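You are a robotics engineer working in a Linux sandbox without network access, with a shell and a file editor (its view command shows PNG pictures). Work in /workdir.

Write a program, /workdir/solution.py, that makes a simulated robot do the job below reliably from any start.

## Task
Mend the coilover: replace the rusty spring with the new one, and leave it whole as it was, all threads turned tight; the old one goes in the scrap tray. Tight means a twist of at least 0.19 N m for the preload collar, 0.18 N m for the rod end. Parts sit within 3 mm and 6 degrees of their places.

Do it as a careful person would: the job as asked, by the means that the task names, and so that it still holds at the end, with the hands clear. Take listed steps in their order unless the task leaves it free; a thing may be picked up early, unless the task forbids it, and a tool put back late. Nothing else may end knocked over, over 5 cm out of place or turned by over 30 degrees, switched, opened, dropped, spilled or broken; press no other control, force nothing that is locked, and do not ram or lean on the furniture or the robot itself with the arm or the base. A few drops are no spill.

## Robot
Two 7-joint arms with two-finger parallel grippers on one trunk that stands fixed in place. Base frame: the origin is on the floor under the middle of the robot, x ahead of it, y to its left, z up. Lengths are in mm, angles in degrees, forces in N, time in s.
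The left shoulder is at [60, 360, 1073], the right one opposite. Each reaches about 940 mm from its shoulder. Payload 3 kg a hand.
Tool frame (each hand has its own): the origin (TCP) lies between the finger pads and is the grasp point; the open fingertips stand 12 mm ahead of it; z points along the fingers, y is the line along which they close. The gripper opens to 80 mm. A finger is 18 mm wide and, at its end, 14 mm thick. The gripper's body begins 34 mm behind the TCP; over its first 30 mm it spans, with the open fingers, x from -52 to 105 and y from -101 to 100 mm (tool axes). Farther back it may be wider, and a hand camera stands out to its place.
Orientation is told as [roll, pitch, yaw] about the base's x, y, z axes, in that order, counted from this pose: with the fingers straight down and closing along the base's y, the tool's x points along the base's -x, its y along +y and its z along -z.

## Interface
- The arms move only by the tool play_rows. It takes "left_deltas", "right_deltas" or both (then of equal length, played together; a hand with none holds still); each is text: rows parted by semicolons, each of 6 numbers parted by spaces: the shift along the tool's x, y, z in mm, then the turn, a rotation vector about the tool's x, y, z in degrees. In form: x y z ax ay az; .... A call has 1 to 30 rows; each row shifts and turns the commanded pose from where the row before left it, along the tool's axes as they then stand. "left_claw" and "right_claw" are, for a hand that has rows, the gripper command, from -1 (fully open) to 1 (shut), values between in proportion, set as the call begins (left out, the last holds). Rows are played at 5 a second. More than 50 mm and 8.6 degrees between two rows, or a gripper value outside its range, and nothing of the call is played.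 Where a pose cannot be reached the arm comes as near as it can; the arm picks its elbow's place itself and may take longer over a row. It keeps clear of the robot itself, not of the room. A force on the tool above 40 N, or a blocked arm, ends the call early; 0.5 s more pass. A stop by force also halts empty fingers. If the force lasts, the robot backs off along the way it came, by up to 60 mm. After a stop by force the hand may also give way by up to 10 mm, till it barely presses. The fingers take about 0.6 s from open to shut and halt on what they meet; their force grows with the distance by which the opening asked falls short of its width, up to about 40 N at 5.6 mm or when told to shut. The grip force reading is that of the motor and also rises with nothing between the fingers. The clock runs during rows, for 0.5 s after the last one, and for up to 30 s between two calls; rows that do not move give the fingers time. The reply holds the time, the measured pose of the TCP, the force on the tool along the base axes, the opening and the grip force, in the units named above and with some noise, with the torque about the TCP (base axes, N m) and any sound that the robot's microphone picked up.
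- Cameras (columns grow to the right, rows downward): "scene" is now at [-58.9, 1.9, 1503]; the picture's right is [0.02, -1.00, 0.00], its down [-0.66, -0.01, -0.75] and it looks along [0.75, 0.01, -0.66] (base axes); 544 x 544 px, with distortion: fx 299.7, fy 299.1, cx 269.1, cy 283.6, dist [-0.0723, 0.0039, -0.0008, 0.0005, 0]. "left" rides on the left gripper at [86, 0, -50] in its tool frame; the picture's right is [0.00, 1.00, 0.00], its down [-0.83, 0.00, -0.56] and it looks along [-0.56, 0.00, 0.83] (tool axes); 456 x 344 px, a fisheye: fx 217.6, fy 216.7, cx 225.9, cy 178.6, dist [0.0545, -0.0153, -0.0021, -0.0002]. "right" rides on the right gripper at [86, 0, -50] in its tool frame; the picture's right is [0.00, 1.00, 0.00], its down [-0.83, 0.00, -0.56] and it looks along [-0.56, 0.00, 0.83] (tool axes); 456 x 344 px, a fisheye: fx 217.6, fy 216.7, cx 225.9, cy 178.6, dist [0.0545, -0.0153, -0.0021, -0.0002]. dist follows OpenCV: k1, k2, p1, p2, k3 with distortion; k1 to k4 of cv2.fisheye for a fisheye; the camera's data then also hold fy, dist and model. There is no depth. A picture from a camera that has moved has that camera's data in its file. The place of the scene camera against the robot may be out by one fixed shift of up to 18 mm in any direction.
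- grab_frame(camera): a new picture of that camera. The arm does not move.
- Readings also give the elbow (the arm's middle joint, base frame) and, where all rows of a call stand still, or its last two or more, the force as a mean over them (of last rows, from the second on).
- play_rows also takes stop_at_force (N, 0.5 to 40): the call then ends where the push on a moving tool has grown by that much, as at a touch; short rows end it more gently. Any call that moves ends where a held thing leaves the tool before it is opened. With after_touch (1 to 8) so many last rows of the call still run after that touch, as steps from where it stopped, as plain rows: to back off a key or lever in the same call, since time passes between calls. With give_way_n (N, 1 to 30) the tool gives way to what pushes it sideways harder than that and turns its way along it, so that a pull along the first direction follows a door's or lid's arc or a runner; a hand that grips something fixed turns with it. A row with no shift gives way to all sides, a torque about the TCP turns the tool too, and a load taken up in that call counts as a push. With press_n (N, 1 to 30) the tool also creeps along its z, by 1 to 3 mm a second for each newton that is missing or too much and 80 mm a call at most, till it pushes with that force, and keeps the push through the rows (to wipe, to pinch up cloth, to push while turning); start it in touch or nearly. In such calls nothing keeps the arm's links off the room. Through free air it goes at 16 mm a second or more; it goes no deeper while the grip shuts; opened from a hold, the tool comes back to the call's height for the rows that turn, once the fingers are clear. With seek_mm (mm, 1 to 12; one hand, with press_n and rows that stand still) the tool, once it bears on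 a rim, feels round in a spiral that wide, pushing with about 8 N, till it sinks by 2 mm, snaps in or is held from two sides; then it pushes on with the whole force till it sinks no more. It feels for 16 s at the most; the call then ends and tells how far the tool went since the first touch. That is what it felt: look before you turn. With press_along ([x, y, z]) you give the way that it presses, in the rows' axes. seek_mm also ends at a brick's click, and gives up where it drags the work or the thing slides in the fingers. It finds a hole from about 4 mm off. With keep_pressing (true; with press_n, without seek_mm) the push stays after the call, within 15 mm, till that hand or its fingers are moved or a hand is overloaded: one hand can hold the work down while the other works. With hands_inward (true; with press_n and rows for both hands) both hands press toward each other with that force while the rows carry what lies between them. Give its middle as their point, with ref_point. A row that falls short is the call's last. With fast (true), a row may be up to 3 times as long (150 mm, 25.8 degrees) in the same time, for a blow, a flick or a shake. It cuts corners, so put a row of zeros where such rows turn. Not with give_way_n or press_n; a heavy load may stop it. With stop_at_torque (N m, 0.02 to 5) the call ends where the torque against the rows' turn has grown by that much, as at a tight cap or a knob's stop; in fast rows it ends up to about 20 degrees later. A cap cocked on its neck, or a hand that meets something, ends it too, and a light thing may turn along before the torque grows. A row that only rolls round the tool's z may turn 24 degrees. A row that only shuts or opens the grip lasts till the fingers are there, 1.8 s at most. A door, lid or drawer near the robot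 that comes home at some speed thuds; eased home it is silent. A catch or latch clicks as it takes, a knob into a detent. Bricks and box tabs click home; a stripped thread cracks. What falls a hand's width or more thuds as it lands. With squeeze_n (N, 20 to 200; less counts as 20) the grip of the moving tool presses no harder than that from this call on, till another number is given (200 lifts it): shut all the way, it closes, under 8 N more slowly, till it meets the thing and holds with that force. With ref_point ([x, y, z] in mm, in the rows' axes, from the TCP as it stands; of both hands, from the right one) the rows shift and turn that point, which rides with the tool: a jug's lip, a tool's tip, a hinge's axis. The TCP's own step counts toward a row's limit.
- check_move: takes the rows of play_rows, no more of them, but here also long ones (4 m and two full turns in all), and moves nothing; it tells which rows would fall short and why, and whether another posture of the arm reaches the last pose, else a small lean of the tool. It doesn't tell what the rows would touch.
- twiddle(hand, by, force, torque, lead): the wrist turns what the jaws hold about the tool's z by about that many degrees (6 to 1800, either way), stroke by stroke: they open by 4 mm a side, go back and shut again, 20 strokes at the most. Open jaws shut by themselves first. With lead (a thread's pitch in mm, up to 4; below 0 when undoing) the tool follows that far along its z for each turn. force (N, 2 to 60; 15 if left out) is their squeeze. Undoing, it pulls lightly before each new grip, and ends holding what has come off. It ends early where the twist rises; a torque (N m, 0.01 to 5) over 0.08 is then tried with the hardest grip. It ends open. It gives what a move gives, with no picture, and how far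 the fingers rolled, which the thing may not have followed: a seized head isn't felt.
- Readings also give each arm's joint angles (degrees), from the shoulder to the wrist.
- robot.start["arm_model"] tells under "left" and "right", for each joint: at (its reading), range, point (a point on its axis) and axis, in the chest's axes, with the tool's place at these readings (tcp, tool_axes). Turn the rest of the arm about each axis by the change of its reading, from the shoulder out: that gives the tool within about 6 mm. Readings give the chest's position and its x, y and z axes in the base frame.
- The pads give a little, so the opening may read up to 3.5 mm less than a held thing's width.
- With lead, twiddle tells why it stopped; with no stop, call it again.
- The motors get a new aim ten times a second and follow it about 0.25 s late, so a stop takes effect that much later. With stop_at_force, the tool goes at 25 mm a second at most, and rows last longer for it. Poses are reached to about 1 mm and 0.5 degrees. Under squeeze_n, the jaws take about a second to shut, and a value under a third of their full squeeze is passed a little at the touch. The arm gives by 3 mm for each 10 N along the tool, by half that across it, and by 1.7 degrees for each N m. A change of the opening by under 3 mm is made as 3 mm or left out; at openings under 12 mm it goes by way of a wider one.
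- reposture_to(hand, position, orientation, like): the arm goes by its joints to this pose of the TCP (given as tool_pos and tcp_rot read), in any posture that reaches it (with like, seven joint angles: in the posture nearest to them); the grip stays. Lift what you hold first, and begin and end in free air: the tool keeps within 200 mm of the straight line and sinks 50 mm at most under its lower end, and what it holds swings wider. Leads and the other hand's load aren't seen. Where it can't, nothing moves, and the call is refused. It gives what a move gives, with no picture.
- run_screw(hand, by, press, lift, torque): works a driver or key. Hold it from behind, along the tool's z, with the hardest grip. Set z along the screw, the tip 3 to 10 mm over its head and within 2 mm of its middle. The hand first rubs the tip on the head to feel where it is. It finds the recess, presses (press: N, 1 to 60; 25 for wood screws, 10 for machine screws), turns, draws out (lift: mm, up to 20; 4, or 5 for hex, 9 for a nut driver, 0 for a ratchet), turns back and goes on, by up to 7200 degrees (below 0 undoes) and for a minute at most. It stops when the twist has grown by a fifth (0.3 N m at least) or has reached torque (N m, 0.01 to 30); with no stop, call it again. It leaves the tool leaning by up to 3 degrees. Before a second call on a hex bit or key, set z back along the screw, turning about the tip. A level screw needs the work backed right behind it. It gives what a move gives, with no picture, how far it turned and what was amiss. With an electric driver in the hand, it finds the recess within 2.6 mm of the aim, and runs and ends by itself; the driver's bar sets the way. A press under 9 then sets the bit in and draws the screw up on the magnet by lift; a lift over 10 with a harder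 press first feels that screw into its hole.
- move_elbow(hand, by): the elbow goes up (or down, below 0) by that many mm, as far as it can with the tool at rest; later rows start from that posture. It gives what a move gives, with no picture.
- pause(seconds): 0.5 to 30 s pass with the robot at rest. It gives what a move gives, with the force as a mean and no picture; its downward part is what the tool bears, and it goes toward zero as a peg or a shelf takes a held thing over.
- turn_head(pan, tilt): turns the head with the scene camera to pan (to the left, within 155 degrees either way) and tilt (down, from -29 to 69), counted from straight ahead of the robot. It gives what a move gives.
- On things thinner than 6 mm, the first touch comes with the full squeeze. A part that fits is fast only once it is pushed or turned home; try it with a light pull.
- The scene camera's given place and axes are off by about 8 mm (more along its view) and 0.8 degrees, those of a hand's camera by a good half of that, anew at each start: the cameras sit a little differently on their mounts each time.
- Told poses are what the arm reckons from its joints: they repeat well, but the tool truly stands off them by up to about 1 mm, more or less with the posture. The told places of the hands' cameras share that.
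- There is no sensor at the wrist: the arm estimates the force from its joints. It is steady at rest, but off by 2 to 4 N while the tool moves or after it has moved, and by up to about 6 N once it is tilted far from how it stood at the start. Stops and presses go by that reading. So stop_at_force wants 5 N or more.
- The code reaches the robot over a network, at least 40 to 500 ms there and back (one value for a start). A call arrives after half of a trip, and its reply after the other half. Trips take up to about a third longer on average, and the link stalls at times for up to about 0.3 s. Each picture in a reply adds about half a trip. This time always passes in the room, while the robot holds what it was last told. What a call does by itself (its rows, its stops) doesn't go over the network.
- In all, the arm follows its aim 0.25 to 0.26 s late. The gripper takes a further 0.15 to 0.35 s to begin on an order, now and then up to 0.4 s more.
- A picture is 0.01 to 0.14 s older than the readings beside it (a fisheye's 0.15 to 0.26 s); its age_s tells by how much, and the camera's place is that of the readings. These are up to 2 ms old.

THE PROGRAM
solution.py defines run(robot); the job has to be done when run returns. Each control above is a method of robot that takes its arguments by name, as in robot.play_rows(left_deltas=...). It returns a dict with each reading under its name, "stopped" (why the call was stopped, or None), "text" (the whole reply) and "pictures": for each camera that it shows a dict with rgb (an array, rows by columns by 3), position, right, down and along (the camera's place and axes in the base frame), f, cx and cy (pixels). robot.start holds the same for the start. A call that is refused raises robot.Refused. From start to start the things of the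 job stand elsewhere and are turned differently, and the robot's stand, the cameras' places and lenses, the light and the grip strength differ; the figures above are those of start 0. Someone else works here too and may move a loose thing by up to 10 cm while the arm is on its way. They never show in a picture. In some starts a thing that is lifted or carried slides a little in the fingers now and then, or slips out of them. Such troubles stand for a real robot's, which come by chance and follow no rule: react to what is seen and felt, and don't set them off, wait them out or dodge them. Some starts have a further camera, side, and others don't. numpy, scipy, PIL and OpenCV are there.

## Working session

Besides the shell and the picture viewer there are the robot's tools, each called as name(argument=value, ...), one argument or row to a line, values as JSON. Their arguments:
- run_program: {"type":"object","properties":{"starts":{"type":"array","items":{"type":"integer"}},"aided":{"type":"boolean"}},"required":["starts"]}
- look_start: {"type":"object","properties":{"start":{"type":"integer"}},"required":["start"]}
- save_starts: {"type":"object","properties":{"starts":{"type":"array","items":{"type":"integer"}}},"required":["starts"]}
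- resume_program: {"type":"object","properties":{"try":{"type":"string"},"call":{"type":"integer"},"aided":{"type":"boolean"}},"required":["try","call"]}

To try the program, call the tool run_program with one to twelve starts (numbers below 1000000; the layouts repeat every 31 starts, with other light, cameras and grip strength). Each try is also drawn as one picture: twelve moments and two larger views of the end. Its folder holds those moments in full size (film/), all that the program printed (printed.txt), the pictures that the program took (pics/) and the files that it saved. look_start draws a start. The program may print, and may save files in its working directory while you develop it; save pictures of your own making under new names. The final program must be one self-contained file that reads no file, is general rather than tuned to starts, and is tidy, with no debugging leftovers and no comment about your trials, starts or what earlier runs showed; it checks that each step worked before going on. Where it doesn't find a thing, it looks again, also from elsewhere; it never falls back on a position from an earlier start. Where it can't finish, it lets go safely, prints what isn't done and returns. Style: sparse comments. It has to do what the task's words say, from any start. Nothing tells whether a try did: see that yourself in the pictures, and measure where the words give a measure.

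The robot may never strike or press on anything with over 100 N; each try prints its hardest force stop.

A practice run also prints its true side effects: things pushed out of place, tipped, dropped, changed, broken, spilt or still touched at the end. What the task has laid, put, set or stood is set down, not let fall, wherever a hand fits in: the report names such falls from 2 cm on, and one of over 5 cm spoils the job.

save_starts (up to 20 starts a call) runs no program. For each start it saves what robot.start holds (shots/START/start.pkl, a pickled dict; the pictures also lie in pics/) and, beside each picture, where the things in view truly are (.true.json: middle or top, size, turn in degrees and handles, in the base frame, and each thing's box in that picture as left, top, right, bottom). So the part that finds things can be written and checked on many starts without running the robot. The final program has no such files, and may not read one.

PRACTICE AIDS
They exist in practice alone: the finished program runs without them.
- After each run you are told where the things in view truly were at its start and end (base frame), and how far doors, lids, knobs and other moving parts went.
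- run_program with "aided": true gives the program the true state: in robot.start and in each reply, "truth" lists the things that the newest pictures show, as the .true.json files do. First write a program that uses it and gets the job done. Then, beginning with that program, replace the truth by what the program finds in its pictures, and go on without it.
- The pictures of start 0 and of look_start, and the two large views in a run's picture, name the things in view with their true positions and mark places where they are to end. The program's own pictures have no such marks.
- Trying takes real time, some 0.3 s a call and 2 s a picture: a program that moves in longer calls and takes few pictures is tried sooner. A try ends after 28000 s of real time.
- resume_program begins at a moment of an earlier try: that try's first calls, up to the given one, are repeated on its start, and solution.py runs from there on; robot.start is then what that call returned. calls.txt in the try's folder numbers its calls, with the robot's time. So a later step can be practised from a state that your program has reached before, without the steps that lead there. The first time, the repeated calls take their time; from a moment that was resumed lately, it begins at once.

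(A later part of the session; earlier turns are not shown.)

View /workdir/tmp/m.png

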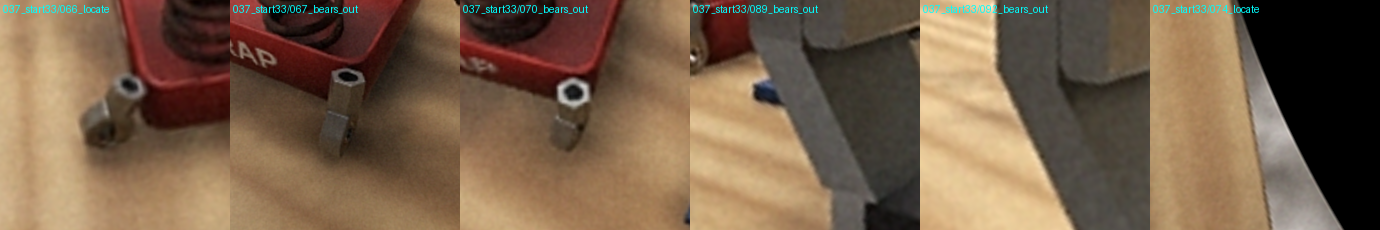

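```bash
cd /workdir && wc -l src/*.py && cat src/10_geometry.py src/20_models.py src/30_vision.py
```

```text
   89 src/10_geometry.py
   75 src/20_models.py
  235 src/30_vision.py
  123 src/40_arm.py
  107 src/50_bench.py
  393 src/60_job.py
  368 src/70_steps.py
 1390 total
"""Swap the rusty spring of a coilover for the new one. Lengths in mm, angles in degrees."""
from collections import namedtuple
from functools import cached_property
from itertools import combinations, islice
from operator import itemgetter

import cv2
import numpy as np
from scipy.ndimage import gaussian_filter1d
from scipy.optimize import least_squares
from scipy.spatial import cKDTree
from scipy.spatial.transform import Rotation

X, Y, Z = np.eye(3)
norm, inv = np.linalg.norm, np.linalg.inv


def unit(v):
    return v / (norm(v, axis=-1, keepdims=True) + 1e-12)


def wrap(angle, period=360):
    return (angle + period / 2) % period - period / 2


def bearing(v):
    return np.degrees(np.arctan2(v[1], v[0]))


def frame(place=(0, 0, 0), axes=np.eye(3)):
    T = np.eye(4)
    T[:3, :3], T[:3, 3] = axes, place
    return T


def turn(vector):
    return frame(axes=Rotation.from_rotvec(vector, degrees=True).as_matrix())


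def motion(step):
    return frame(step[:3]) @ turn(step[3:])


def turn_of(T):
    return Rotation.from_matrix(T[:3, :3]).as_rotvec(degrees=True)


def at(T):
    return T[:3, 3].copy()


def apply(T, points):
    return np.asarray(points, float) @ T[:3, :3].T + T[:3, 3]


def about(point, motion):
    return frame(point) @ motion @ frame(-point)


def tilt(T):
    return np.degrees(np.arccos(np.clip(T[2, 2], -1, 1)))


def ring(radius, z, n=36, phase=0):
    a = np.radians(phase + np.arange(n) * 360 / n)
    return np.c_[radius * np.cos(a), radius * np.sin(a), np.full(n, z)]


def drum(radius, low, high, n=36, phase=0):
    return np.r_[ring(radius, low, n, phase), ring(radius, high, n, phase)]


def grid(xs, ys, zs):
    return np.stack(np.meshgrid(xs, ys, zs), -1).reshape(-1, 3).astype(float)


def fence(x, y, zs):
    return np.r_[grid(np.linspace(-x, x, 21), [-y, y], zs), grid([-x, x], np.linspace(-y, y, 29), zs)]


def hand(place, yaw=0, lean=0):
    """The tool pointing down, then leaning ahead along its yaw with the camera on the low side."""
    return frame(place) @ turn(yaw * Z) @ turn((180 - lean) * Y)


def raised(T, height):
    return frame(height * Z) @ T


class Model:
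    """Shells of convex pieces, with the rims that show from below and from above.
    The origin is the middle of the foot and z points up."""

    def __init__(self, colour, proof, shells, spins=(0,), falls=(), rims=((), ())):
        self.colour, self.proof, self.shells, self.spins, self.rims = colour, proof, shells, spins, rims
        self.points = np.concatenate([piece for shell in shells for piece in shell])
        self.cloud = self.points[np.unique(np.rint(self.points / 6), axis=0, return_index=True)[1]]
        ways = np.r_[ring(1, 0, 12), ring(1, 1, 12, 15), ring(1, -1, 12, 15), [Z, -Z]]
        self.hull = self.points[np.unique((self.points @ ways.T).argmax(0))]
        self.middle = self.points[:, 2].max() / 2 * Z
        self.flip = about(self.middle, turn(180 * X))
        self.rests = [np.eye(4)]
        for fall in falls:
            T = turn(fall) @ frame(-self.middle)
            self.rests.append(frame(-self.lowest(T) * Z) @ T)

    def lowest(self, T):
        return apply(T, self.points)[:, 2].min()


def wire(low, high, turns):
    loop = apply(frame(23.6 * X) @ turn(90 * X), ring(3, 0, 12))
    loops = [apply(turn(360 * turns * s * Z), loop) + (low + s * (high - low)) * Z
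             for s in np.linspace(0, 1, 24 * turns + 1)]
    return [np.r_[a, b] for a, b in zip(loops, loops[1:])]


NEW, OLD, SEAT, END, TRAY = 'new spring', 'rusty spring', 'spring seat', 'rod end', 'scrap tray'
COIL = [wire(3, 3, 1) + wire(3.5, 104.7, 6) + wire(105, 105, 1)]
EYE = np.r_[apply(frame(30 * Z) @ turn(90 * X), drum(12.8, -5, 5)), grid([-6.5, 6.5], [-5, 5], [16])]
MODELS = {
    NEW: Model('blue', 0.28, COIL, range(0, 360, 60), [90 * X]),
    OLD: Model('rust', 0.22, COIL, range(0, 360, 60), [90 * X]),
    SEAT: Model('gold', 0.2, [[np.r_[ring(17.4, 0), drum(19.5, 2.5, 6.4)]], [drum(26.2, 6.4, 10.5)], [drum(14, 10.5, 19)]],
                rims=([ring(5.8, 6.4), ring(15.2, 0)], [ring(5.25, 19)])),
    END: Model('steel', 0.32, [[drum(7.8, 0, 16, 6, 30)], [EYE], [EYE[EYE[:, 1] > 0]], [EYE[EYE[:, 1] < 0]]],
               range(0, 180, 30), [96 * X, 78 * Y]),
    TRAY: Model('red', 0.25, [[fence(59, 84, [0, 20, 40])]]),
}
PLATE = Model('blue', 0.2, [[fence(46, 62, [0, 10])]])
BLOCK = fence(21, 28, range(0, 55, 9))
DAMPER = np.concatenate([ring(np.interp(z, [80, 88, 142, 165, 166], [27, 17, 17, 11, 5]), z, 18)
                         for z in range(58, 209, 6)])
RIG = np.r_[DAMPER, BLOCK, grid(np.linspace(-46, 46, 19), np.linspace(-62, 62, 25), [4, 10])]
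HOME = {NEW: 79, OLD: 79, SEAT: 180.3, END: 199.3}  # height of each part's foot over the bench
ROD_TIP, THREAD, PITCH = 208, 7.5, 1.25
CLAMPING = 83  # the turn from meeting the seat to being tight
TIGHT = 0.27  # N m; the 0.18 asked for, with a margin for the noise of the reading

Grasp = namedtuple('Grasp', 'pose width touch')


def grasps(height, leans, spins, width, pad=(0, 0), touch=False):
    """Tool poses in the part's frame that put the point pad (tool x, z) on its axis at this height."""
    return [Grasp(hand(height * Z, spin, lean) @ frame([-pad[0], 0, -pad[1]]), width, touch)
            for lean in leans for spin in spins]


AROUND, FACES, RIM = range(0, 360, 15), (0, 180), (90, 270)
BY_END = grasps(93, (35, 42, 50, 0, -20), AROUND, 53) + grasps(98, (57,), AROUND, 53, (-3, 6))
BY_END += [g._replace(pose=MODELS[NEW].flip @ g.pose) for g in BY_END]
BY_SIDE = [g for height in (20, 54, 88) for g in grasps(height, (-130, -90, -50, 90), AROUND, 53)]
BY_TIP = grasps(105, (50, 57), AROUND, 53, (-9.5, 14.5))
FITTING = {NEW: BY_END, OLD: BY_END,
           SEAT: grasps(23.6, (0,), AROUND, 28, touch=True),
           END: grasps(31.5, (0,), FACES, 12)}
SHIFTING = {NEW: BY_END + BY_SIDE + BY_TIP, OLD: BY_END + BY_SIDE,
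            SEAT: FITTING[SEAT] + grasps(8.5, (0, 30), AROUND, 53, (2, 5.5), True)
            + grasps(8.5, (180, -150), AROUND, 53, (2, 3.5), True) + grasps(8.5, (90,), AROUND, 53, (-7.5, 4)),
            END: FITTING[END] + grasps(31.5, (0, 35, -35), RIM, 26)
            + grasps(31, (32, -46, 78, -78), FACES, 12, (0, 3))
            + grasps(31, (-62, 130), RIM, 26, (5.5, 8), True) + grasps(31, (-96, 96), RIM, 26, (0, 7), True)}


def ramp(x, low, high):
    return np.clip((x - low) / (high - low), 0, 1)


def sample(image, uv):
    uv = uv.astype(np.float32)
    flat = uv.reshape(-1, uv.shape[-2], 2)
    parts = [cv2.remap(image, flat[i:i + 30000], None, cv2.INTER_LINEAR) for i in range(0, len(flat), 30000)]
    return np.concatenate(parts).reshape(uv.shape[:-1] + image.shape[2:])


def outline(model, T, eye, count=150, size=480):
    """Points on the model's visible outlines as seen from eye, and their outward directions."""
    ahead = unit(apply(T, model.middle) - eye)
    side = unit(np.cross(ahead, [0.6, 0.8, 0.01]))
    camera = frame(eye, np.c_[side, np.cross(ahead, side), ahead])
    local = apply(inv(T), eye)
    shells = [[rim] for rim in model.rims[int(local[2] > 0)]]
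    shells += sorted(model.shells, key=lambda shell: norm(np.mean(shell, (0, 1)) - local))
    shells = [apply(inv(camera) @ T, shell) for shell in shells]
    scale = (size / 2 - 8) / max(np.abs(s[..., :2] / s[..., 2:]).max() for s in shells)
    nearer = np.zeros((size, size), np.uint8)
    points, outward = [], []
    for shell in shells:
        flat = shell[..., :2] / shell[..., 2:] * scale + size / 2
        mask = np.zeros_like(nearer)
        for piece in np.rint(flat * 16).astype(np.int32):
            cv2.fillConvexPoly(mask, cv2.convexHull(piece), 255, shift=4)
        u, v = np.concatenate(cv2.findContours(mask, cv2.RETR_LIST, cv2.CHAIN_APPROX_NONE)[0])[:, 0].T
        u, v = np.array([u, v])[:, nearer[v, u] == 0]
        soft = cv2.GaussianBlur(mask.astype(np.float32), (0, 0), 2.5)
        outward.append(unit(np.c_[soft[v, u - 1] - soft[v, u + 1], soft[v - 1, u] - soft[v + 1, u], 0 * u]))
        depth = shell.reshape(-1, 3)[cKDTree(flat.reshape(-1, 2)).query(np.c_[u, v])[1], 2:]
        points.append(np.c_[(u - size / 2) / scale, (v - size / 2) / scale, 0 * u + 1] * depth)
        nearer |= mask
    points, outward = np.concatenate(points), np.concatenate(outward)
    pick = np.linspace(0, len(points) - 1, count).astype(int)
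    return apply(camera, points[pick]), outward[pick] @ camera[:3, :3].T


class View:
    """A picture of the hand's fisheye camera. trim corrects its place on the mount."""

    def __init__(self, picture, tool, gap, trim):
        self.picture, self.tool, self.gap = picture, tool, gap
        self.rgb = np.asarray(picture['rgb'], np.uint8)
        axes = np.c_[picture['right'], picture['down'], picture['along']]
        self.told = frame(picture['position'], Rotation.from_matrix(axes).as_matrix())
        self.focus = np.array([picture['f'], picture['fy']])
        self.centre = np.array([picture['cx'], picture['cy']]) - 0.5
        self.adjust(trim)

    def adjust(self, trim):
        self.camera = self.told @ motion(trim)

    def bend(self, angle):
        return angle * np.polyval([*self.picture['dist'][::-1], 1], angle ** 2)

    def project(self, points):
        d = apply(inv(self.camera), points)
        r = np.hypot(d[..., :1], d[..., 1:2]) + 1e-9
        return d[..., :2] / r * self.bend(np.minimum(np.arctan2(r, d[..., 2:]), 1.5)) * self.focus + self.centre

    def rays(self, uv):
        d, table = (uv - self.centre) / self.focus, np.linspace(0, 1.5, 400)
        angle = np.interp(norm(d, axis=1, keepdims=True), self.bend(table), table)
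        return np.c_[unit(d) * np.sin(angle), np.cos(angle)] @ self.camera[:3, :3].T

    def cover(self, pieces, grow=0):
        mask = np.zeros(self.rgb.shape[:2], np.float32)
        for piece in pieces:
            cv2.fillConvexPoly(mask, cv2.convexHull(np.rint(self.project(piece)).astype(np.int32)), 1)
        return cv2.dilate(mask, np.ones((2 * grow + 1,) * 2, np.uint8))

    @cached_property
    def clear(self):
        """1 where neither the lens's rim nor the hand is in the way."""
        half = self.gap / 2
        finger = [grid([-9, 9], [half, half + 14], [-5, 12.5]),
                  np.r_[grid([-9, 9], [half + 8, half + 14], [-5]), grid([-10, 10], [half + 18, half + 26], [-24])],
                  grid([-11, 11], [half + 11, half + 26], [-23, -34])]
        pieces = [piece * [1, side, 1] for piece in finger for side in (1, -1)]
        pieces += [grid([-14, 14], [y, y + 20], [-33, -70]) for y in range(-160, 160, 20)]
        mask = 1 - self.cover([apply(self.tool, piece) for piece in pieces], 2)
        v, u = np.indices(mask.shape)
        return mask * (np.hypot(u - self.centre[0], v - self.centre[1]) < 1.13 * self.focus[0])

    @cached_property
    def smooth(self):
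        return cv2.GaussianBlur(np.float32(self.rgb), (0, 0), 0.6) + 10

    @cached_property
    def colours(self):
        a, b = np.moveaxis(-np.diff(np.log(self.smooth)), 2, 0)
        woody = (a > 0.05) & (b > 0.15) & (b - a > -0.02) & (b - 0.6 * a < 0.34)
        vivid = np.hypot(a, b) / np.median(np.r_[np.hypot(a, b)[woody], 0.35]).item()
        light = self.smooth.mean(2)
        shade, crease = (light / (cv2.medianBlur(np.uint8(light - 10), n) + np.float32(10)) for n in (51, 7))
        blue = ramp(a + b, 0, -0.45)
        grey = np.maximum(ramp(vivid, 0.75, 0.45), ramp(shade, 0.8, 0.55) * ramp(abs(b - a - 0.05), 0.2, 0.1))
        return {'blue': blue,
                'gold': ramp(b - 0.6 * a, 0.28, 0.52),
                'red': ramp(a - b, 0.3, 0.55),
                'rust': ramp(a - b, -0.04, 0.1) * ramp(a - b, 0.55, 0.35) * ramp(a, 0.1, 0.2),
                'steel': grey * (1 - cv2.dilate(blue, np.ones((5, 5)))),
                'wood': np.float32(woody & (crease > 0.88))}

    def edges(self, colour, uv, normal, reach):
        """How well each place along each normal serves as the rim of a thing of this colour."""
        steps = np.arange(-4 * reach - 6, 4 * reach + 7) / 4
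        line = uv[:, None] + steps[:, None] * normal[:, None]
        across = normal[:, None, ::-1] * [1, -1]
        seen = sum(sample(np.dstack([self.smooth, self.colours[colour]]), line + s * across) for s in (-1, 0, 1)) / 3
        jump = norm(seen[:, 8:-2, :3] - seen[:, 2:-8, :3], axis=2)
        peak = (jump[:, 1:-1] >= jump[:, 2:]) & (jump[:, 1:-1] > jump[:, :-2])
        change = np.log((seen[:, 9:-3, :3] + 1) / (seen[:, 3:-9, :3] + 1))
        contrast = change.mean(2) ** 2 + 2 * (np.diff(change) ** 2).sum(2)
        strength = contrast / (contrast + 0.12 ** 2)
        plain = {'steel': 0.7, 'gold': 0.4}.get(colour, 0.1)
        tint = plain + (1 - plain) * ramp(seen[:, :-12, 3] - seen[:, 12:, 3], 0, 0.6)
        return peak * strength * tint * sample(self.clear, line[:, 6:-6])


def calibrate(views):
    """The trim that makes the rays to matching features meet, or None if too few match."""
    sift = cv2.SIFT_create(contrastThreshold=0.02, enable_precise_upscale=True)
    found = [sift.detectAndCompute(cv2.cvtColor(v.rgb, cv2.COLOR_RGB2GRAY),
                                   cv2.erode(np.uint8(v.clear), np.ones((9, 9)))) for v in views]
    pairs = []
    for (a, (keys_a, marks_a)), (b, (keys_b, marks_b)) in combinations(zip(views, found), 2):
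        if min(len(keys_a), len(keys_b)) > 2 and norm(at(a.camera) - at(b.camera)) > 30:
            uv = [keys_a[m.queryIdx].pt + keys_b[m.trainIdx].pt
                  for m, other in cv2.BFMatcher().knnMatch(marks_a, marks_b, k=2)
                  if m.distance < 0.7 * other.distance and keys_a[m.queryIdx].size < 8]
            pairs.append((a, b, np.reshape(uv, (-1, 4))))
    if not pairs:
        return None
    doubt = np.array([4, 4, 4, 0.3, 0.3, 0.3])

    def misses(x):
        for view in views:
            view.adjust(x * doubt)
        out = [0.3 * x]
        for a, b, uv in pairs:
            ray_a, ray_b, base = a.rays(uv[:, :2]), b.rays(uv[:, 2:]), unit(at(a.camera) - at(b.camera))
            lever = norm(np.c_[np.cross(base, ray_a), np.cross(base, ray_b)], axis=1)
            out.append(a.focus[0] * (np.cross(base, ray_a) * ray_b).sum(1) / lever)
        return np.concatenate(out)

    x = np.zeros(6)
    for scale in (3, 1, 0.4):
        x = least_squares(misses, x, loss='cauchy', f_scale=scale).x
    return x * doubt if (np.abs(misses(x)) < 1).sum() > 80 else None


def fit(model, T, views, shifts, turns=(), reaches=(8, 4, 3)):
    """Pull the model's outline onto the edges in the views, by steps of the order of these shift
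    and turn vectors. Returns the pose and the share of the outline that found an edge."""
    free = np.array([[*s, 0, 0, 0] for s in shifts] + [[0, 0, 0, *t] for t in turns])
    moved = np.zeros(len(free))
    for reach in reaches:
        middle = apply(T, model.middle)
        slopes, edges = [], []
        for view in views:
            points, outward = outline(model, T, at(view.camera), 100 + len(model.shells[0]))
            uv = view.project(points)
            shown = sample(view.clear, uv) > 0.99
            if shown.mean() < 0.25:
                continue
            points, outward, uv = points[shown], outward[shown], uv[shown]
            normal = unit(view.project(points + 0.1 * outward) - uv)
            shifts = [view.project(apply(about(middle, motion(s)), points)) - uv for s in free / 100]
            slopes.append(100 * (shifts * normal).sum(2).T)
            edges.append(view.edges(model.colour, uv, normal, reach))
        if not edges:
            return T, 0.0
        slopes, edges = np.concatenate(slopes), np.concatenate(edges)
        offsets = np.arange(-4 * reach, 4 * reach + 1) / 4
        step = np.zeros(len(free))
        if reach > 4:
            soft = np.pad(gaussian_filter1d(edges, 4, axis=1, mode='constant'), ((0, 0), (1, 1)))
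            trials = np.random.default_rng(0).normal(size=(1500, len(free))) * np.linspace(0, 1.2, 1500)[:, None]
            for width in (1, 0.3):
                tried = step + width * trials
                index = np.clip(np.rint(4 * (tried @ slopes.T + reach)).astype(int) + 1, 0, soft.shape[1] - 1)
                step = tried[soft[np.arange(len(soft)), index].sum(1).argmax()]
        for blur in np.geomspace(1.5, 0.6, 12):
            pull = edges * np.exp(-0.5 * ((offsets - (slopes @ step)[:, None]) / blur) ** 2)
            total = pull.sum(1)
            weight = total / (total + 0.2)
            wanted = pull @ offsets / (total + 1e-9)
            step = np.linalg.solve((slopes.T * weight) @ slopes + 3 * np.eye(len(free)),
                                   (slopes.T * weight) @ wanted - 3 * moved)
        moved += step
        T = about(middle, motion(step @ free)) @ T
    return T, float(pull.max(1).mean())


def likeness(model, T, places, views, layers):
    """For the model shifted from T to each place: how much more of its colour lies within its
    outline than around it. layers holds, for each view, the weighted colour and the weight."""
    ways = ring(1, 0, 12)[:, :2]
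    score = weight = 0
    for view, layer in zip(views, layers):
        uv = view.project(places[:, None] + apply(T, model.hull))
        rim = np.take_along_axis(uv, (uv @ ways.T).argmax(1)[..., None], 1)
        rim, around = (np.hstack([r, (r + np.roll(r, 1, 1)) / 2]) for r in (rim, rim + 4 * ways))
        middle = rim.mean(1, keepdims=True)
        within = sample(layer, np.hstack([middle + s * (rim - middle) for s in (0.4, 0.8)])).mean(1)
        around = sample(layer, around).mean(1)
        score = score + within[:, 0] - within[:, 1] * (around[:, 0] + 0.03) / (around[:, 1] + 0.03)
        weight = weight + within[:, 1]
    return score / (weight + 0.3)


def search(model, poses, places, views, layers):
    """The likeliest of these poses shifted to these places, best first."""
    found = []
    for T in poses if len(places) else []:
        middles = places + apply(T, model.middle)
        hint = sum(sample(cv2.blur(layer[..., 0], (15, 15)), view.project(middles)[:, None])[:, 0]
                   for view, layer in zip(views, layers))
        near = places[hint > 0.05]
        if len(near):
            score = likeness(model, T, near, views, layers)
            for _ in range(2):
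                best = near[score.argmax()]
                close = best + grid(range(-4, 5, 2), range(-4, 5, 2), [0])
                finer = likeness(model, T, close, views, layers)
                found.append((finer.max(), frame(close[finer.argmax()]) @ T))
                score[norm(near - best, axis=1) < 40] = 0
    found.sort(key=lambda f: -f[0])
    return [T for score, T in found if score > max(0.1, 0.6 * found[0][0])]
```

```bash
cd /workdir && cat src/40_arm.py src/50_bench.py
```

```text
SHOULDER = np.array([60, -360, 1073.0])
REACH, TWIST, FINGERTIP, CAMERA = 713, 155, 12.5, (86, 0, -50)
HAND = np.array([[0, y, z, 24] for y in range(-80, 81, 20) for z in (-55, -82)]
                + [[0, 0, z, 50] for z in (-135, -170, -205, -240)]
                + [[-48, y, z, 7] for y in (-11, 11) for z in (-48, -62, -75)]
                + [[x, y, z, 9] for x, z in ((88, -56), (98, -68), (80, -68)) for y in (-12, 12)]
                + [[55, 0, -80, 12], [0, -75, -135, 27]], float)
FINGER = np.array([[x, 7, z, 7.5] for x in (-4, 4) for z in (6, -2)] + [[0, 15, -14, 9], [0, 19, -27, 10]], float)


def lean_of(T):
    return unit(np.cross(T[:3, 2], Z)) * (180 - tilt(T))


def middle_yaw(place):
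    return bearing(place - SHOULDER) + 43


def twist_of(T):
    """The tool's yaw, counted from the middle of the wrist's range."""
    return wrap(bearing(-(turn(-lean_of(T)) @ T)[:, 0]) - middle_yaw(at(T)))


def wrist_of(T):
    knuckle = at(T) - 207 * T[:3, 2]
    axle = unit(np.cross(T[:3, 2], SHOULDER - knuckle))
    return knuckle + 88 * np.cross(axle, T[:3, 2]), axle


def stretch(T):
    return norm(wrist_of(T)[0] - SHOULDER)


def within_reach(T, spare=15):
    inward = unit((SHOULDER - at(T)) * [1, 1, 0])
    for _ in range(4):
        T = frame(inward * max(0, stretch(T) - REACH + spare)) @ T
    return T


def balls(T, gap):
    """Centres and radii of balls around the fingers (first), the hand, the wrist and the forearm."""
    finger = FINGER + [0, gap / 2, 0, 0]
    tool = np.r_[finger, finger * [1, -1, 1, 1], HAND]
    wrist, axle = wrist_of(T)
    back = unit(unit(SHOULDER - wrist) + 0.25 * Z)
    arm = [wrist + a * axle + b * back for a in (-10, 25, 60) for b in (0, 60, 120)]
    return np.r_[apply(T, tool[:, :3]), arm], np.r_[tool[:, 3], [58] * len(arm)]


def line(start, goal, step=40, swing=8):
    a, b = (np.r_[at(T), lean_of(T), twist_of(T) + middle_yaw(at(T))] for T in (start, goal))
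    d = b - a
    n = int(max(norm(d[:3]) / step, (norm(d[3:6]) + abs(d[6])) / swing)) + 1
    return [motion(s[:6]) @ hand(0 * Z, s[6]) for s in np.linspace(a, b, n + 1)[1:]]


def rows_text(rows):
    return '; '.join(' '.join(f'{v:.3f}' for v in row) for row in rows)


class Arm:
    """The right arm; it alone reaches the coilover."""

    REST = [np.zeros(6)]

    def __init__(self, robot):
        self.robot, self.trim = robot, np.zeros(6)
        self.read(robot.start)

    def read(self, reply):
        axes = Rotation.from_euler('xyz', reply['right_tcp_rot'], degrees=True).as_matrix()
        self.pose = frame(reply['right_tool_pos'], axes) @ turn(180 * Y)
        self.gap, self.torque = reply['right_finger_gap'], reply['right_ft_torque'][2]
        self.joints = reply['right_joint angles']

    def play(self, rows, gap=None, **stops):
        """Whether all the rows were played to their end."""
        if gap is not None:
            stops['right_claw'] = float(np.clip(1 - gap / 40, -1, 1))
        for i in range(0, len(rows), 30):
            reply = self.robot.play_rows(right_deltas=rows_text(rows[i:i + 30]), **stops)
            self.read(reply)
            if reply['stopped'] or 'out of reach' in reply['text']:
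                return False
        return True

    def rows(self, poses):
        steps = [inv(a) @ b for a, b in zip([self.pose] + poses, poses)]
        return [np.r_[at(step), turn_of(step)] for step in steps]

    def path(self, stations, step=40, swing=8):
        return [T for a, b in zip([self.pose] + stations, stations) for T in line(a, b, step, swing)]

    def can(self, stations):
        try:
            reply = self.robot.check_move(right_deltas=rows_text(self.rows(self.path(stations, 150, 24))))
        except self.robot.Refused:
            return False
        return 'every row is in reach' in reply['text']

    def move(self, *stations, step=40, **options):
        return self.play(self.rows(self.path(list(stations), step)) + 2 * self.REST, **options)

    def rise(self, height):
        self.move(within_reach(raised(self.pose, height), 0), step=15)

    def roll(self, angle, step=23, rise=PITCH, **options):
        """Turn about the upright tool's axis, rising by so much for each turn."""
        n = int(abs(angle) / step) + 1
        return self.play([[0, 0, -angle / 360 * rise / n, 0, 0, -angle / n]] * n, **options)

    def reposture(self, place):
        like = list(self.robot.start['right_joint angles'])
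        self.read(self.robot.reposture_to(hand='right', position=[float(v) for v in place], orientation=[0, 0, 0], like=like))

    def jaws(self, gap):
        self.play(self.REST, gap)

    def look(self):
        return View(self.robot.grab_frame(camera='right')['pictures']['right'], self.pose, self.gap, self.trim)


class Retry(Exception):
    """The step went wrong and has to be begun again."""


def way_up(T, views):
    """The spring seat near T: upright if the views show the plain top of its boss, else upside down."""
    model = MODELS[SEAT]
    T, _ = fit(model, T @ model.flip if tilt(T) > 90 else T, views, [4 * X, 4 * Y], reaches=(10, 4))
    tops = [apply(T, [ring(radius, z) for radius in (7.5, 9, 10.5, 12)]) for z in (18, 19, 20)]
    streaks = [[np.log(sample(view.smooth, view.project(top)).mean(2) + 1).std(0).mean() for top in tops] for view in views]
    return T @ model.flip if max(map(min, streaks)) > 0.08 else T


class Bench:
    """What is known of the things on the bench."""

    def __init__(self, rig):
        self.rig, self.where = rig, {}

    @property
    def level(self):
        return self.rig[2, 3]

    def home(self, name):
        return raised(self.rig, HOME[name])

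    def on_damper(self, T):
        return norm((at(T) - at(self.rig))[:2]) < 15 and T[2, 3] > self.level + 60

    def lift(self, name, T):
        """How far the part has to rise from T to be carried off."""
        return max(0, self.level + ROD_TIP + 10 - MODELS[name].lowest(T)) if self.on_damper(T) else 25

    def obstacles(self, but=None):
        things = [apply(T, MODELS[name].cloud) for name, T in self.where.items() if name != but]
        return cKDTree(np.concatenate([apply(self.rig, RIG)] + things))

    def room(self, obstacles, T, gap, load=None):
        centres, radii = balls(T, gap)
        over_bench = (centres[:, 2] - radii - self.level)[2 * len(FINGER):].min()
        if load is not None:
            centres, radii = np.r_[centres, apply(T, load)], np.r_[radii, np.zeros(len(load))]
        return min(over_bench, (obstacles.query(centres, distance_upper_bound=100)[0] - radii).min())

    def layers(self, name, views):
        fixed = [BLOCK, drum(29, 50, 192 if name == END else 165)] + [PLATE.points] * (name == NEW)
        pieces = [apply(self.rig, piece) for piece in fixed]
        pieces += [apply(T, MODELS[other].points) for other, T in self.where.items()
                   if name == END and other in (NEW, OLD, SEAT)]
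        weights = [view.clear * (1 - view.cover(pieces, 2)) for view in views]
        return [np.dstack([w * view.colours[MODELS[name].colour], w]) for view, w in zip(views, weights)]

    def match(self, name, T, views):
        """The pose near T that fits the views best, and how well."""
        model, axis = MODELS[name], T[:3, 2]
        if name == SEAT:
            T = way_up(T, views)
        turns = [10 * Z] + [20 * axis] * (name in (NEW, OLD))
        T, _ = fit(model, T, views, [4 * X, 4 * Y], turns, (10, 4))
        return fit(model, T, views, [X, Y, (0.1 if len(views) == 1 else 1.5) * Z], [t / 3 for t in turns], (3,))

    def on_axis(self, name, starts, views):
        """The pose on the damper near one of these that fits best."""
        model = MODELS[name]
        starts = [T @ turn(spin * Z) for T in starts for spin in model.spins]
        T, _ = max((fit(model, T, views, [0.7 * X, 0.7 * Y, 2 * Z], [15 * Z], (8, 3)) for T in starts), key=itemgetter(1))
        return fit(model, T, views, [0.3 * X, 0.3 * Y, Z], [3 * Z], (3,))

    def on_bench(self, name, views, not_at=(), near=None):
        """The resting pose anywhere on the bench that fits best. A place that misled twice is left out."""
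        model, coil = MODELS[name], name in (NEW, OLD)
        places, bare = self.cells[::3, ::3].reshape(-1, 3), self.space[::3, ::3].ravel() > 2
        usable = (norm((places - SHOULDER)[:, :2], axis=1) < 990) & (places[:, 0] > 470)
        usable &= sum(norm((places - place)[:, :2], axis=1) < 25 for place in not_at) < 2
        if near is not None:
            usable &= norm(places - at(near), axis=1) < 30
        regions = [(usable, 1)]
        if name in (SEAT, END):  # small parts show only from close by, and best where there was nothing before
            usable &= np.min([norm(places - at(view.camera), axis=1) for view in views], axis=0) < 480
            regions = [(usable & bare, 1), (usable & ~bare, 0.7)]
        poses = []
        for rest in model.rests:
            lying = tilt(rest) > 0
            headings = {END: 180 + 180 * lying, TRAY: 180}.get(name, 180 if lying else 1)
            poses += [turn(a * Z) @ rest for a in range(0, headings, 20)]
        best, layers = (None, 0), self.layers(name, views)
        for region, odds in regions:
            for start in search(model, poses, places[region], views, layers)[:5 if coil else 16 if near is None else 40]:
                for spin in model.spins if coil else [0]:
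                    T, quality = self.match(name, start @ turn(spin * Z), views)
                    best = max(best, (T, odds * quality), key=itemgetter(1))
        return best

    def chart(self, views):
        """Note how far each point of the bench is from anything but bare wood."""
        self.cells = grid(range(400, 1050, 2), range(-800, 260, 2), [self.level]).reshape(530, 325, 3)
        self.cells[(abs(apply(inv(self.rig), self.cells))[..., :2] < [46, 62]).all(2), 2] += 10
        bare = [sample(view.colours['wood'] * view.clear, view.project(self.cells)) > 0.5 for view in views]
        self.space = 2 * np.max([cv2.distanceTransform(np.uint8(b), cv2.DIST_L2, 5) for b in bare], axis=0)

    def free_spot(self, name):
        cells, space = self.cells[::5, ::5].reshape(-1, 3), self.space[::5, ::5].ravel()
        space = np.minimum(space + 15, cKDTree(self.obstacles(name).data[:, :2]).query(cells[:, :2])[0])
        awkward = np.maximum(abs(norm((cells - SHOULDER)[:, :2], axis=1) - 660) - 30, 0)
        return cells[(np.minimum(space, 130) - awkward - 0.15 * norm(cells - at(self.rig), axis=1)).argmax()]
```

```bash
cd /workdir && cat src/60_job.py
```

```text
class Handler:
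    """Finds, takes, carries and sets down loose parts."""

    def __init__(self, robot):
        self.robot, self.arm = robot, Arm(robot)
        self.bench = self.held = None
        self.last_seen, self.not_at, self.failed = {}, [], []

    @property
    def part(self):
        return self.arm.pose @ self.hold

    def check_grip(self):
        if self.held and self.arm.gap < self.width - 5:
            self.arm.jaws(0)
            if self.arm.gap < self.width / 3:
                name, self.held = self.held, None
                self.last_seen[name] = self.part
                raise Retry(f'the {name} slipped out of the fingers')

    def lose(self, name):
        self.last_seen[name] = self.bench.where.pop(name)
        self.not_at.append(apply(self.last_seen[name], MODELS[name].middle))

    def move(self, *stations, step=40, **options):
        done = self.arm.move(*stations, step=min(step, 16) if self.held else step, **options)
        self.check_grip()
        return done

    def feel(self, goal):
        """Move gently; whether the goal was reached without a touch."""
        return self.move(goal, step=4, stop_at_force=6)

    def go(self, goal, gap):
        if not self.travel(goal, gap):
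            raise Retry('the arm finds no clear way')

    def travel(self, goal, gap=None, then=()):
        """Go to goal clear of everything; False if there is no such way, or none on to the poses in then."""
        bench, start = self.bench, self.arm.pose
        obstacles = bench.obstacles()
        load = apply(self.hold, MODELS[self.held].cloud) if self.held else None

        def room(T):
            widest = max(gap or 0, self.arm.gap)
            return bench.room(obstacles, T, widest if gap is None or norm(at(T) - at(start)) < 100 else gap, load)

        needed = [min(room(T), 20) - 2 for T in (start, goal)]
        if needed[1] < -6:
            return False

        def is_free(T):
            away = [n + 0.25 * (norm((at(T) - at(end))[:2]) + norm(turn_of(inv(end) @ T)))
                    for n, end in zip(needed, (start, goal))]
            return stretch(T) < REACH + 3 and room(T) > min(20, *away) - 1

        overhang = max(T[2, 3] - apply(T, [12 * Z] if load is None else load)[:, 2].min() for T in (start, goal))
        heights = np.arange(bench.level + 130 + overhang, bench.level + 430, 25)
        refused = 0
        for height in [0] * int(norm((at(goal) - at(start))[:2]) < 40) + list(heights):
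            vias = [within_reach(raised(T, height - T[2, 3]), 3) for T in (start, goal) if T[2, 3] < height - 1]
            if not all(map(is_free, self.arm.path(vias + [goal], 15, 8))):
                continue
            if self.arm.can([*vias, goal, *then]):
                legs = [vias, [goal]] if goal[2, 3] < min(height, heights[0]) - 30 else [vias + [goal]]
                for leg in legs:
                    if not self.move(*leg, gap=gap):
                        raise Retry('the arm was stopped on its way')
                    if leg is vias:
                        self.watch_out()
                return True
            refused += 1
            if refused == 2:
                break
        return False

    def watch_out(self):
        """Before going down, see that the new spring, which is tall and loose, has not been moved."""
        before = self.bench.where.get(NEW)
        if before is not None and not self.bench.on_damper(before) and self.recognise(NEW, [self.arm.look()]):
            if apart(NEW, before, self.bench.where[NEW]) > 15:
                raise Retry('the new spring has moved')

    def vantages(self, place):
        bench = self.bench
        around = [np.minimum(place, [900, 100, 0])] + [at(bench.rig) + d for d in ([-150, -60, 0], [0, -220, 0], [-20, 160, 0], [-200, -330, 0])]
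        for height, turns in ((270, (0, 70)), (330, (-50, 140))):
            for target in around:
                for yaw in bearing(target - SHOULDER) + np.array(turns):
                    T = hand([*target[:2], bench.level + height], yaw, 8)
                    yield within_reach(T @ frame(70 * X))

    def recognise(self, name, views, strictness=1):
        """Whether the views show the part; its pose is noted if they do."""
        bench, proof = self.bench, MODELS[name].proof
        known = bench.where.get(name)
        last = self.last_seen.get(name) if known is None else known
        T, quality = None, 0
        if last is not None and bench.on_damper(last):
            starts = [raised(bench.home(name), h) for h in (0, 6)] if known is None else [known]
            T, quality = bench.on_axis(name, starts, views)
        elif known is not None:
            T, quality = bench.match(name, known, views)
        seen = quality >= strictness * proof
        if not seen or (name == END and tilt(T) > 45):
            other, rival = bench.on_bench(name, views, self.not_at, T if seen else None)
            if rival >= max(proof, quality):
                T, seen = other, True
        if seen:
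            bench.where[name] = T
        return seen

    def locate(self, name):
        """Look for a part whose place isn't known, from one side after another."""
        if name in self.bench.where:
            return
        views = []
        for T in self.vantages(at(self.last_seen.get(name, self.bench.rig))):
            if self.travel(T, None if self.held else 80):
                views.append(self.arm.look())
                if len(views) > 1 and self.recognise(name, views[-2:]) and self.bears_out(name):
                    return
        self.not_at = []
        raise Retry(f'the {name} is nowhere to be seen')

    def bears_out(self, name):
        """Whether a small part still shows when seen from close above."""
        if name not in (SEAT, END):
            return True
        place, obstacles = apply(self.bench.where[name], MODELS[name].middle), self.bench.obstacles(name)
        poses = [within_reach(hand(place, yaw, lean) @ frame([-20, 0, -back]))
                 for lean, back in ((0, 80), (30, 80), (0, 200)) for yaw in AROUND]
        above = min(poses, key=lambda T: self.effort(obstacles, T, self.arm.gap, 0) + 5 * is_hidden(place, T, obstacles)
                    + norm(at(T) - place) / 30)
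        if not self.travel(above) or self.recognise(name, [self.arm.look()], 0.85):
            return True
        self.lose(name)
        return False

    def confirm(self, name):
        """Look at the part anew, and begin again if it is no longer about where it was."""
        before = self.bench.where[name]
        if not self.recognise(name, [self.arm.look()], 0.65):
            self.lose(name)
            raise Retry(f'the {name} is not where it was')
        now = self.bench.where[name]
        twins = [now @ turn(a * Z) for a in (FACES if name == END else [0])]
        now = self.bench.where[name] = min(twins, key=lambda T: norm(turn_of(inv(before) @ T)))
        if apart(name, before, now) > 10:
            self.arm.rise(30)
            self.bears_out(name)
            raise Retry(f'the {name} has moved')

    def effort(self, obstacles, T, gap, rise, askew=0.2):
        """How awkward it is to work at this tool pose and to rise from it; inf if it can't be done."""
        lean, far = 180 - tilt(T), max(stretch(T), stretch(raised(T, rise)))
        if abs(T[2, 1]) > askew or lean > 95 or far > REACH + 3 or abs(twist_of(T)) > TWIST:
            return np.inf
        room = min(self.bench.room(obstacles, raised(T, h), gap) for h in (0, 20, 45))
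        if room < 0:
            return np.inf
        outward = T[:3, 2] @ unit((at(T) - SHOULDER) * [1, 1, 0])
        strain = lean / 40 + abs(twist_of(T) + 43) / 100 + 3 * ramp(outward, 0.6, 0.9) + ramp(far, 700, REACH)
        return strain + 1.6 * abs(T[2, 1]) / askew + 3 * ramp(room, 20, 0)

    def placings(self, name, hold, gap, goals):
        """The goals that can be served with the part held like this, easiest first."""
        obstacles = self.bench.obstacles(name)
        rated = [(self.effort(obstacles, goal @ inv(hold), gap, self.bench.lift(name, goal)), goal) for goal in goals]
        return [goal for effort, goal in sorted(rated, key=itemgetter(0)) if effort < np.inf]

    def pick(self, name, choices, goals):
        """Grip the part so that it can be brought to one of the goals; False if no grasp allows that."""
        bench, T = self.bench, self.bench.where[name]
        obstacles, rise = bench.obstacles(name), max(bench.lift(name, T), 40)

        def cost(grasp):
            tool = T @ grasp.pose
            failures = sum(np.allclose(tool, tried, atol=[0.3, 0.3, 0.3, 8]) for tried in self.failed)
            hidden = not bench.on_damper(T) and is_hidden(apply(T, MODELS[name].middle), raised(tool, 40), obstacles)
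            return self.effort(obstacles, tool, opening(grasp.width), rise) + 5 * failures + 3 * hidden

        usable = (g for g in sorted(choices, key=cost)
                  if cost(g) < np.inf and self.placings(name, inv(g.pose), opening(g.width), goals))
        for grasp in islice(usable, 10):
            if self.travel(raised(T @ grasp.pose, 40), opening(grasp.width), [T @ grasp.pose]):
                self.failed.append(T @ grasp.pose)
                self.close_on(name, grasp)
                self.failed, self.not_at = [], []
                return True
        return False

    def close_on(self, name, grasp):
        arm, where = self.arm, self.bench.where

        def aim():
            if name != END or arm.pose[2, 0] > -0.3:  # a level camera cannot tell how far off so small a part is
                self.confirm(name)
            spins = np.array(FACES) if name == END else np.arange(360)
            return min((where[name] @ turn(a * Z) @ grasp.pose for a in spins), key=lambda T: -np.trace(inv(T) @ arm.pose))

        T = aim()
        arm.move(frame([*at(T)[:2], arm.pose[2, 3]], T[:3, :3]))
        if self.feel(raised(T, 3)):
            T = aim()
            self.feel(raised(T, 2.5))
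            if not self.feel(raised(T, -4 * grasp.touch)):
                arm.move(raised(arm.pose, 0.5))
        if norm(at(arm.pose) - at(T)) > 4.6:
            arm.rise(30)
            self.bears_out(name)
            raise Retry(f'the fingers do not get down to the {name}')
        arm.jaws(0)
        if not -4 < arm.gap - grasp.width < 1.5:
            arm.jaws(opening(grasp.width))
            self.lose(name)
            raise Retry(f'the fingers did not get their grip on the {name}')
        offset = at(inv(T) @ arm.pose) * [1, 0, not grasp.touch]
        self.hold = frame(-offset) @ inv(T) @ where.pop(name)
        self.held, self.width, self.slid = name, grasp.width, False
        self.sighting = self.gauge(self.hold, arm.look())
        if name in (NEW, OLD):
            self.hold = self.sighting[0]

    def gauge(self, hold, view, doubt=1):
        """The held part's pose in the tool's frame, and how well it fits."""
        x, y, z = view.tool[:3, :3].T
        T = view.tool @ hold
        turns = [2 * doubt * y] + [x, 4 * T[:3, 2]] * (self.held in (NEW, OLD))
        T, quality = fit(MODELS[self.held], T, [view], [doubt * x, 0.5 * y, doubt * z], turns, (4 * doubt, 4, 3))
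        return inv(view.tool) @ T, quality

    def has_slid(self):
        """Look at the held part; whether it has shifted in the fingers since the last look."""
        if self.held == SEAT and self.width > 50:  # held by its rim, too little of it shows
            return False
        view, (before, reference) = self.arm.look(), self.sighting
        now, quality = self.gauge(before, view)
        if quality < 0.7 * reference:
            slides = [frame(shift) for shift in grid([-8, 0, 8], [0], [-4, 4, 11, 18])]
            slides += [about(5 * Z, turn(angle * Y)) for angle in range(-63, 64, 9)]
            far = max((self.gauge(slide @ before, view, 3) for slide in slides), key=itemgetter(1))
            if far[1] > 1.2 * quality:
                now, quality = far
        if apart(self.held, before, now) < 2.2:
            return False
        self.hold, self.sighting, self.slid = now, (now, quality), True
        return True

    def lift_off(self):
        if not self.move(raised(self.arm.pose, self.bench.lift(self.held, self.part)), step=10):
            raise Retry(f'the {self.held} does not come free')

    def carry(self, goals):
        """Bring the held part over the easiest of the goals, and return that goal."""
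        name = self.held
        for _ in range(4):
            for goal in self.placings(name, self.hold, opening(self.width), goals)[:12]:
                T = goal @ inv(self.hold)
                if self.travel(raised(T, self.bench.lift(name, goal)), then=[T]):
                    break
            else:
                break
            if not self.has_slid():
                return goal
        raise Retry(f'the {name} cannot be brought to its place as it is held')

    def lower(self, goal, beyond=4):
        """Lower the held part until it touches; how far above the goal that is."""
        self.feel(raised(goal, -beyond) @ inv(self.hold))
        return self.part[2, 3] - goal[2, 3]

    def release(self):
        self.bench.where[self.held], self.held = self.part, None
        self.arm.jaws(opening(self.width))
        self.arm.rise(40)

    def set_down(self, goals):
        name = self.held
        for _ in range(3):
            goal = self.carry(goals)
            short = self.lower(goal, 7)
            if short < 20 if self.bench.on_damper(goal) else -6 < short < 12 and not self.has_slid():
                self.release()
                self.bench.where[name] = goal
                return
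            self.lift_off()
        raise Retry(f'the {name} does not come to rest where it should')

    def parking(self, name):
        spot = self.bench.free_spot(name)
        return [frame(spot) @ turn(a * Z) for a in AROUND]

    def stagings(self, name):
        """Sets of goals from which the part is easier to take: upright, or else a step toward that."""
        upright = self.parking(name)
        yield upright
        if name == SEAT:
            for way in (np.eye(4), MODELS[SEAT].flip):
                yield [self.bench.home(SEAT) @ turn(a * Z) @ way for a in AROUND]
        else:
            spot, spins = at(upright[0]), FACES if name == END else range(0, 360, 5)
            ends = [np.eye(4)] if name == END else [np.eye(4), MODELS[name].flip]
            yield [frame(spot) @ turn((bearing(SHOULDER - spot) - bearing(rest[:, 2])) * Z) @ rest @ end @ turn(s * Z)
                   for rest in MODELS[name].rests[1:] for end in ends for s in spins]

    def strokes(self, name):
        """Tool poses behind the part, each with a shift that pushes it toward open ground; the best first."""
        bench, points = self.bench, apply(self.bench.where[name], MODELS[name].points)
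        everything, others = bench.obstacles(), bench.obstacles(name)
        foot = np.r_[points.mean(0)[:2], points[:, 2].min()]
        walls = cKDTree(others.data[others.data[:, 2] > foot[2] + 3, :2])
        leans = np.r_[[0 * Z], ring(20, 0, 8), ring(35, 0, 10), ring(48, 0, 12)]
        tips = [frame(norm(lean) / 5 * Z) @ turn(lean) @ hand(FINGERTIP * Z, yaw) for lean in leans for yaw in AROUND[::2]]
        outward = bench.free_spot(name) - foot
        for way in sorted(ring(1, 0, 24), key=lambda way: -way @ outward)[:16]:
            clearance = walls.query((foot + np.outer(range(0, 90, 10), way))[:, :2])[0]
            if clearance.min() < min(clearance[0], MODELS[name].points[:, 0].max()) - 2:
                continue
            behind = [frame(foot + (((points - foot) @ way).min() - gap) * way) @ tip for gap in (13, 24) for tip in tips]
            rated = [(self.effort(everything, T, 0, 40, 1), T) for T in behind]
            for length in (80, 50):
                able = [(effort + sum(self.effort(others, frame(s * length * way) @ T, 0, 40, 1) for s in (0.5, 1)), T)
                        for effort, T in rated if effort < np.inf]
                yield from ((T, length * way) for effort, T in sorted(able, key=itemgetter(0))[:2] if effort < np.inf)

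    def rake(self, name):
        """Push a part that no grip can get at with the shut fingers; False if that can't be done either."""
        for T, shift in islice(self.strokes(name), 8):
            if self.travel(raised(T, 40), 0, [T, frame(shift) @ T]):
                self.feel(raised(T, -8))
                self.move(raised(self.arm.pose, 2))
                self.move(frame(shift) @ self.arm.pose, step=4, stop_at_force=10)
                self.last_seen[name] = frame(at(self.arm.pose) - at(T)) @ self.bench.where.pop(name)
                self.move(frame(40 * Z - shift / 10) @ self.arm.pose, step=15)
                return True
        return False

    def take(self, name, goals):
        """Grip the part for fitting it at one of the goals, regrasping by way of the bench where needed."""
        for _ in range(6):
            self.locate(name)
            if self.pick(name, FITTING[name], goals):
                return
            for staged in self.stagings(name):
                if self.pick(name, SHIFTING[name], staged):
                    self.lift_off()
                    self.set_down(staged)
                    break
            else:
                if not self.rake(name):
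                    self.lose(name)
                    break
        raise Retry(f'no grip on the {name} is within reach')

    def unwind(self):
        """Go back to an ordinary posture, high over the bench, if the forearm has wound up."""
        arm, high = self.arm, self.bench.level + 390
        if abs(arm.joints[4]) > 110:
            arm.rise(high - arm.pose[2, 3])
            if arm.pose[2, 3] > high - 20:
                arm.reposture([620, -320, high])
                self.check_grip()

    def clear_hand(self):
        """Put down whatever is held, and get the fingers out from among the things."""
        if self.held:
            self.has_slid()
            self.lift_off()
            self.unwind()
            for staged in self.stagings(self.held):
                if self.placings(self.held, self.hold, opening(self.width), staged):
                    return self.set_down(staged)
            raise Retry(f'the {self.held} cannot be set down as it is held')
        if self.bench:
            self.arm.jaws(max(36, self.arm.gap + 3))
            self.arm.rise(30)
            self.unwind()


def apart(name, A, B):
    ends = [0 * Z, 2 * MODELS[name].middle]
    return norm(apply(A, ends) - apply(B, ends), axis=1).max()


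def opening(width):
    return float(np.interp(width, [26, 28, 43, 53], [36, 44, 54, 80]))


def is_hidden(place, tool, obstacles):
    return obstacles.query(np.linspace(apply(tool, CAMERA), place, 25)[:-3])[0].min() < 10
```

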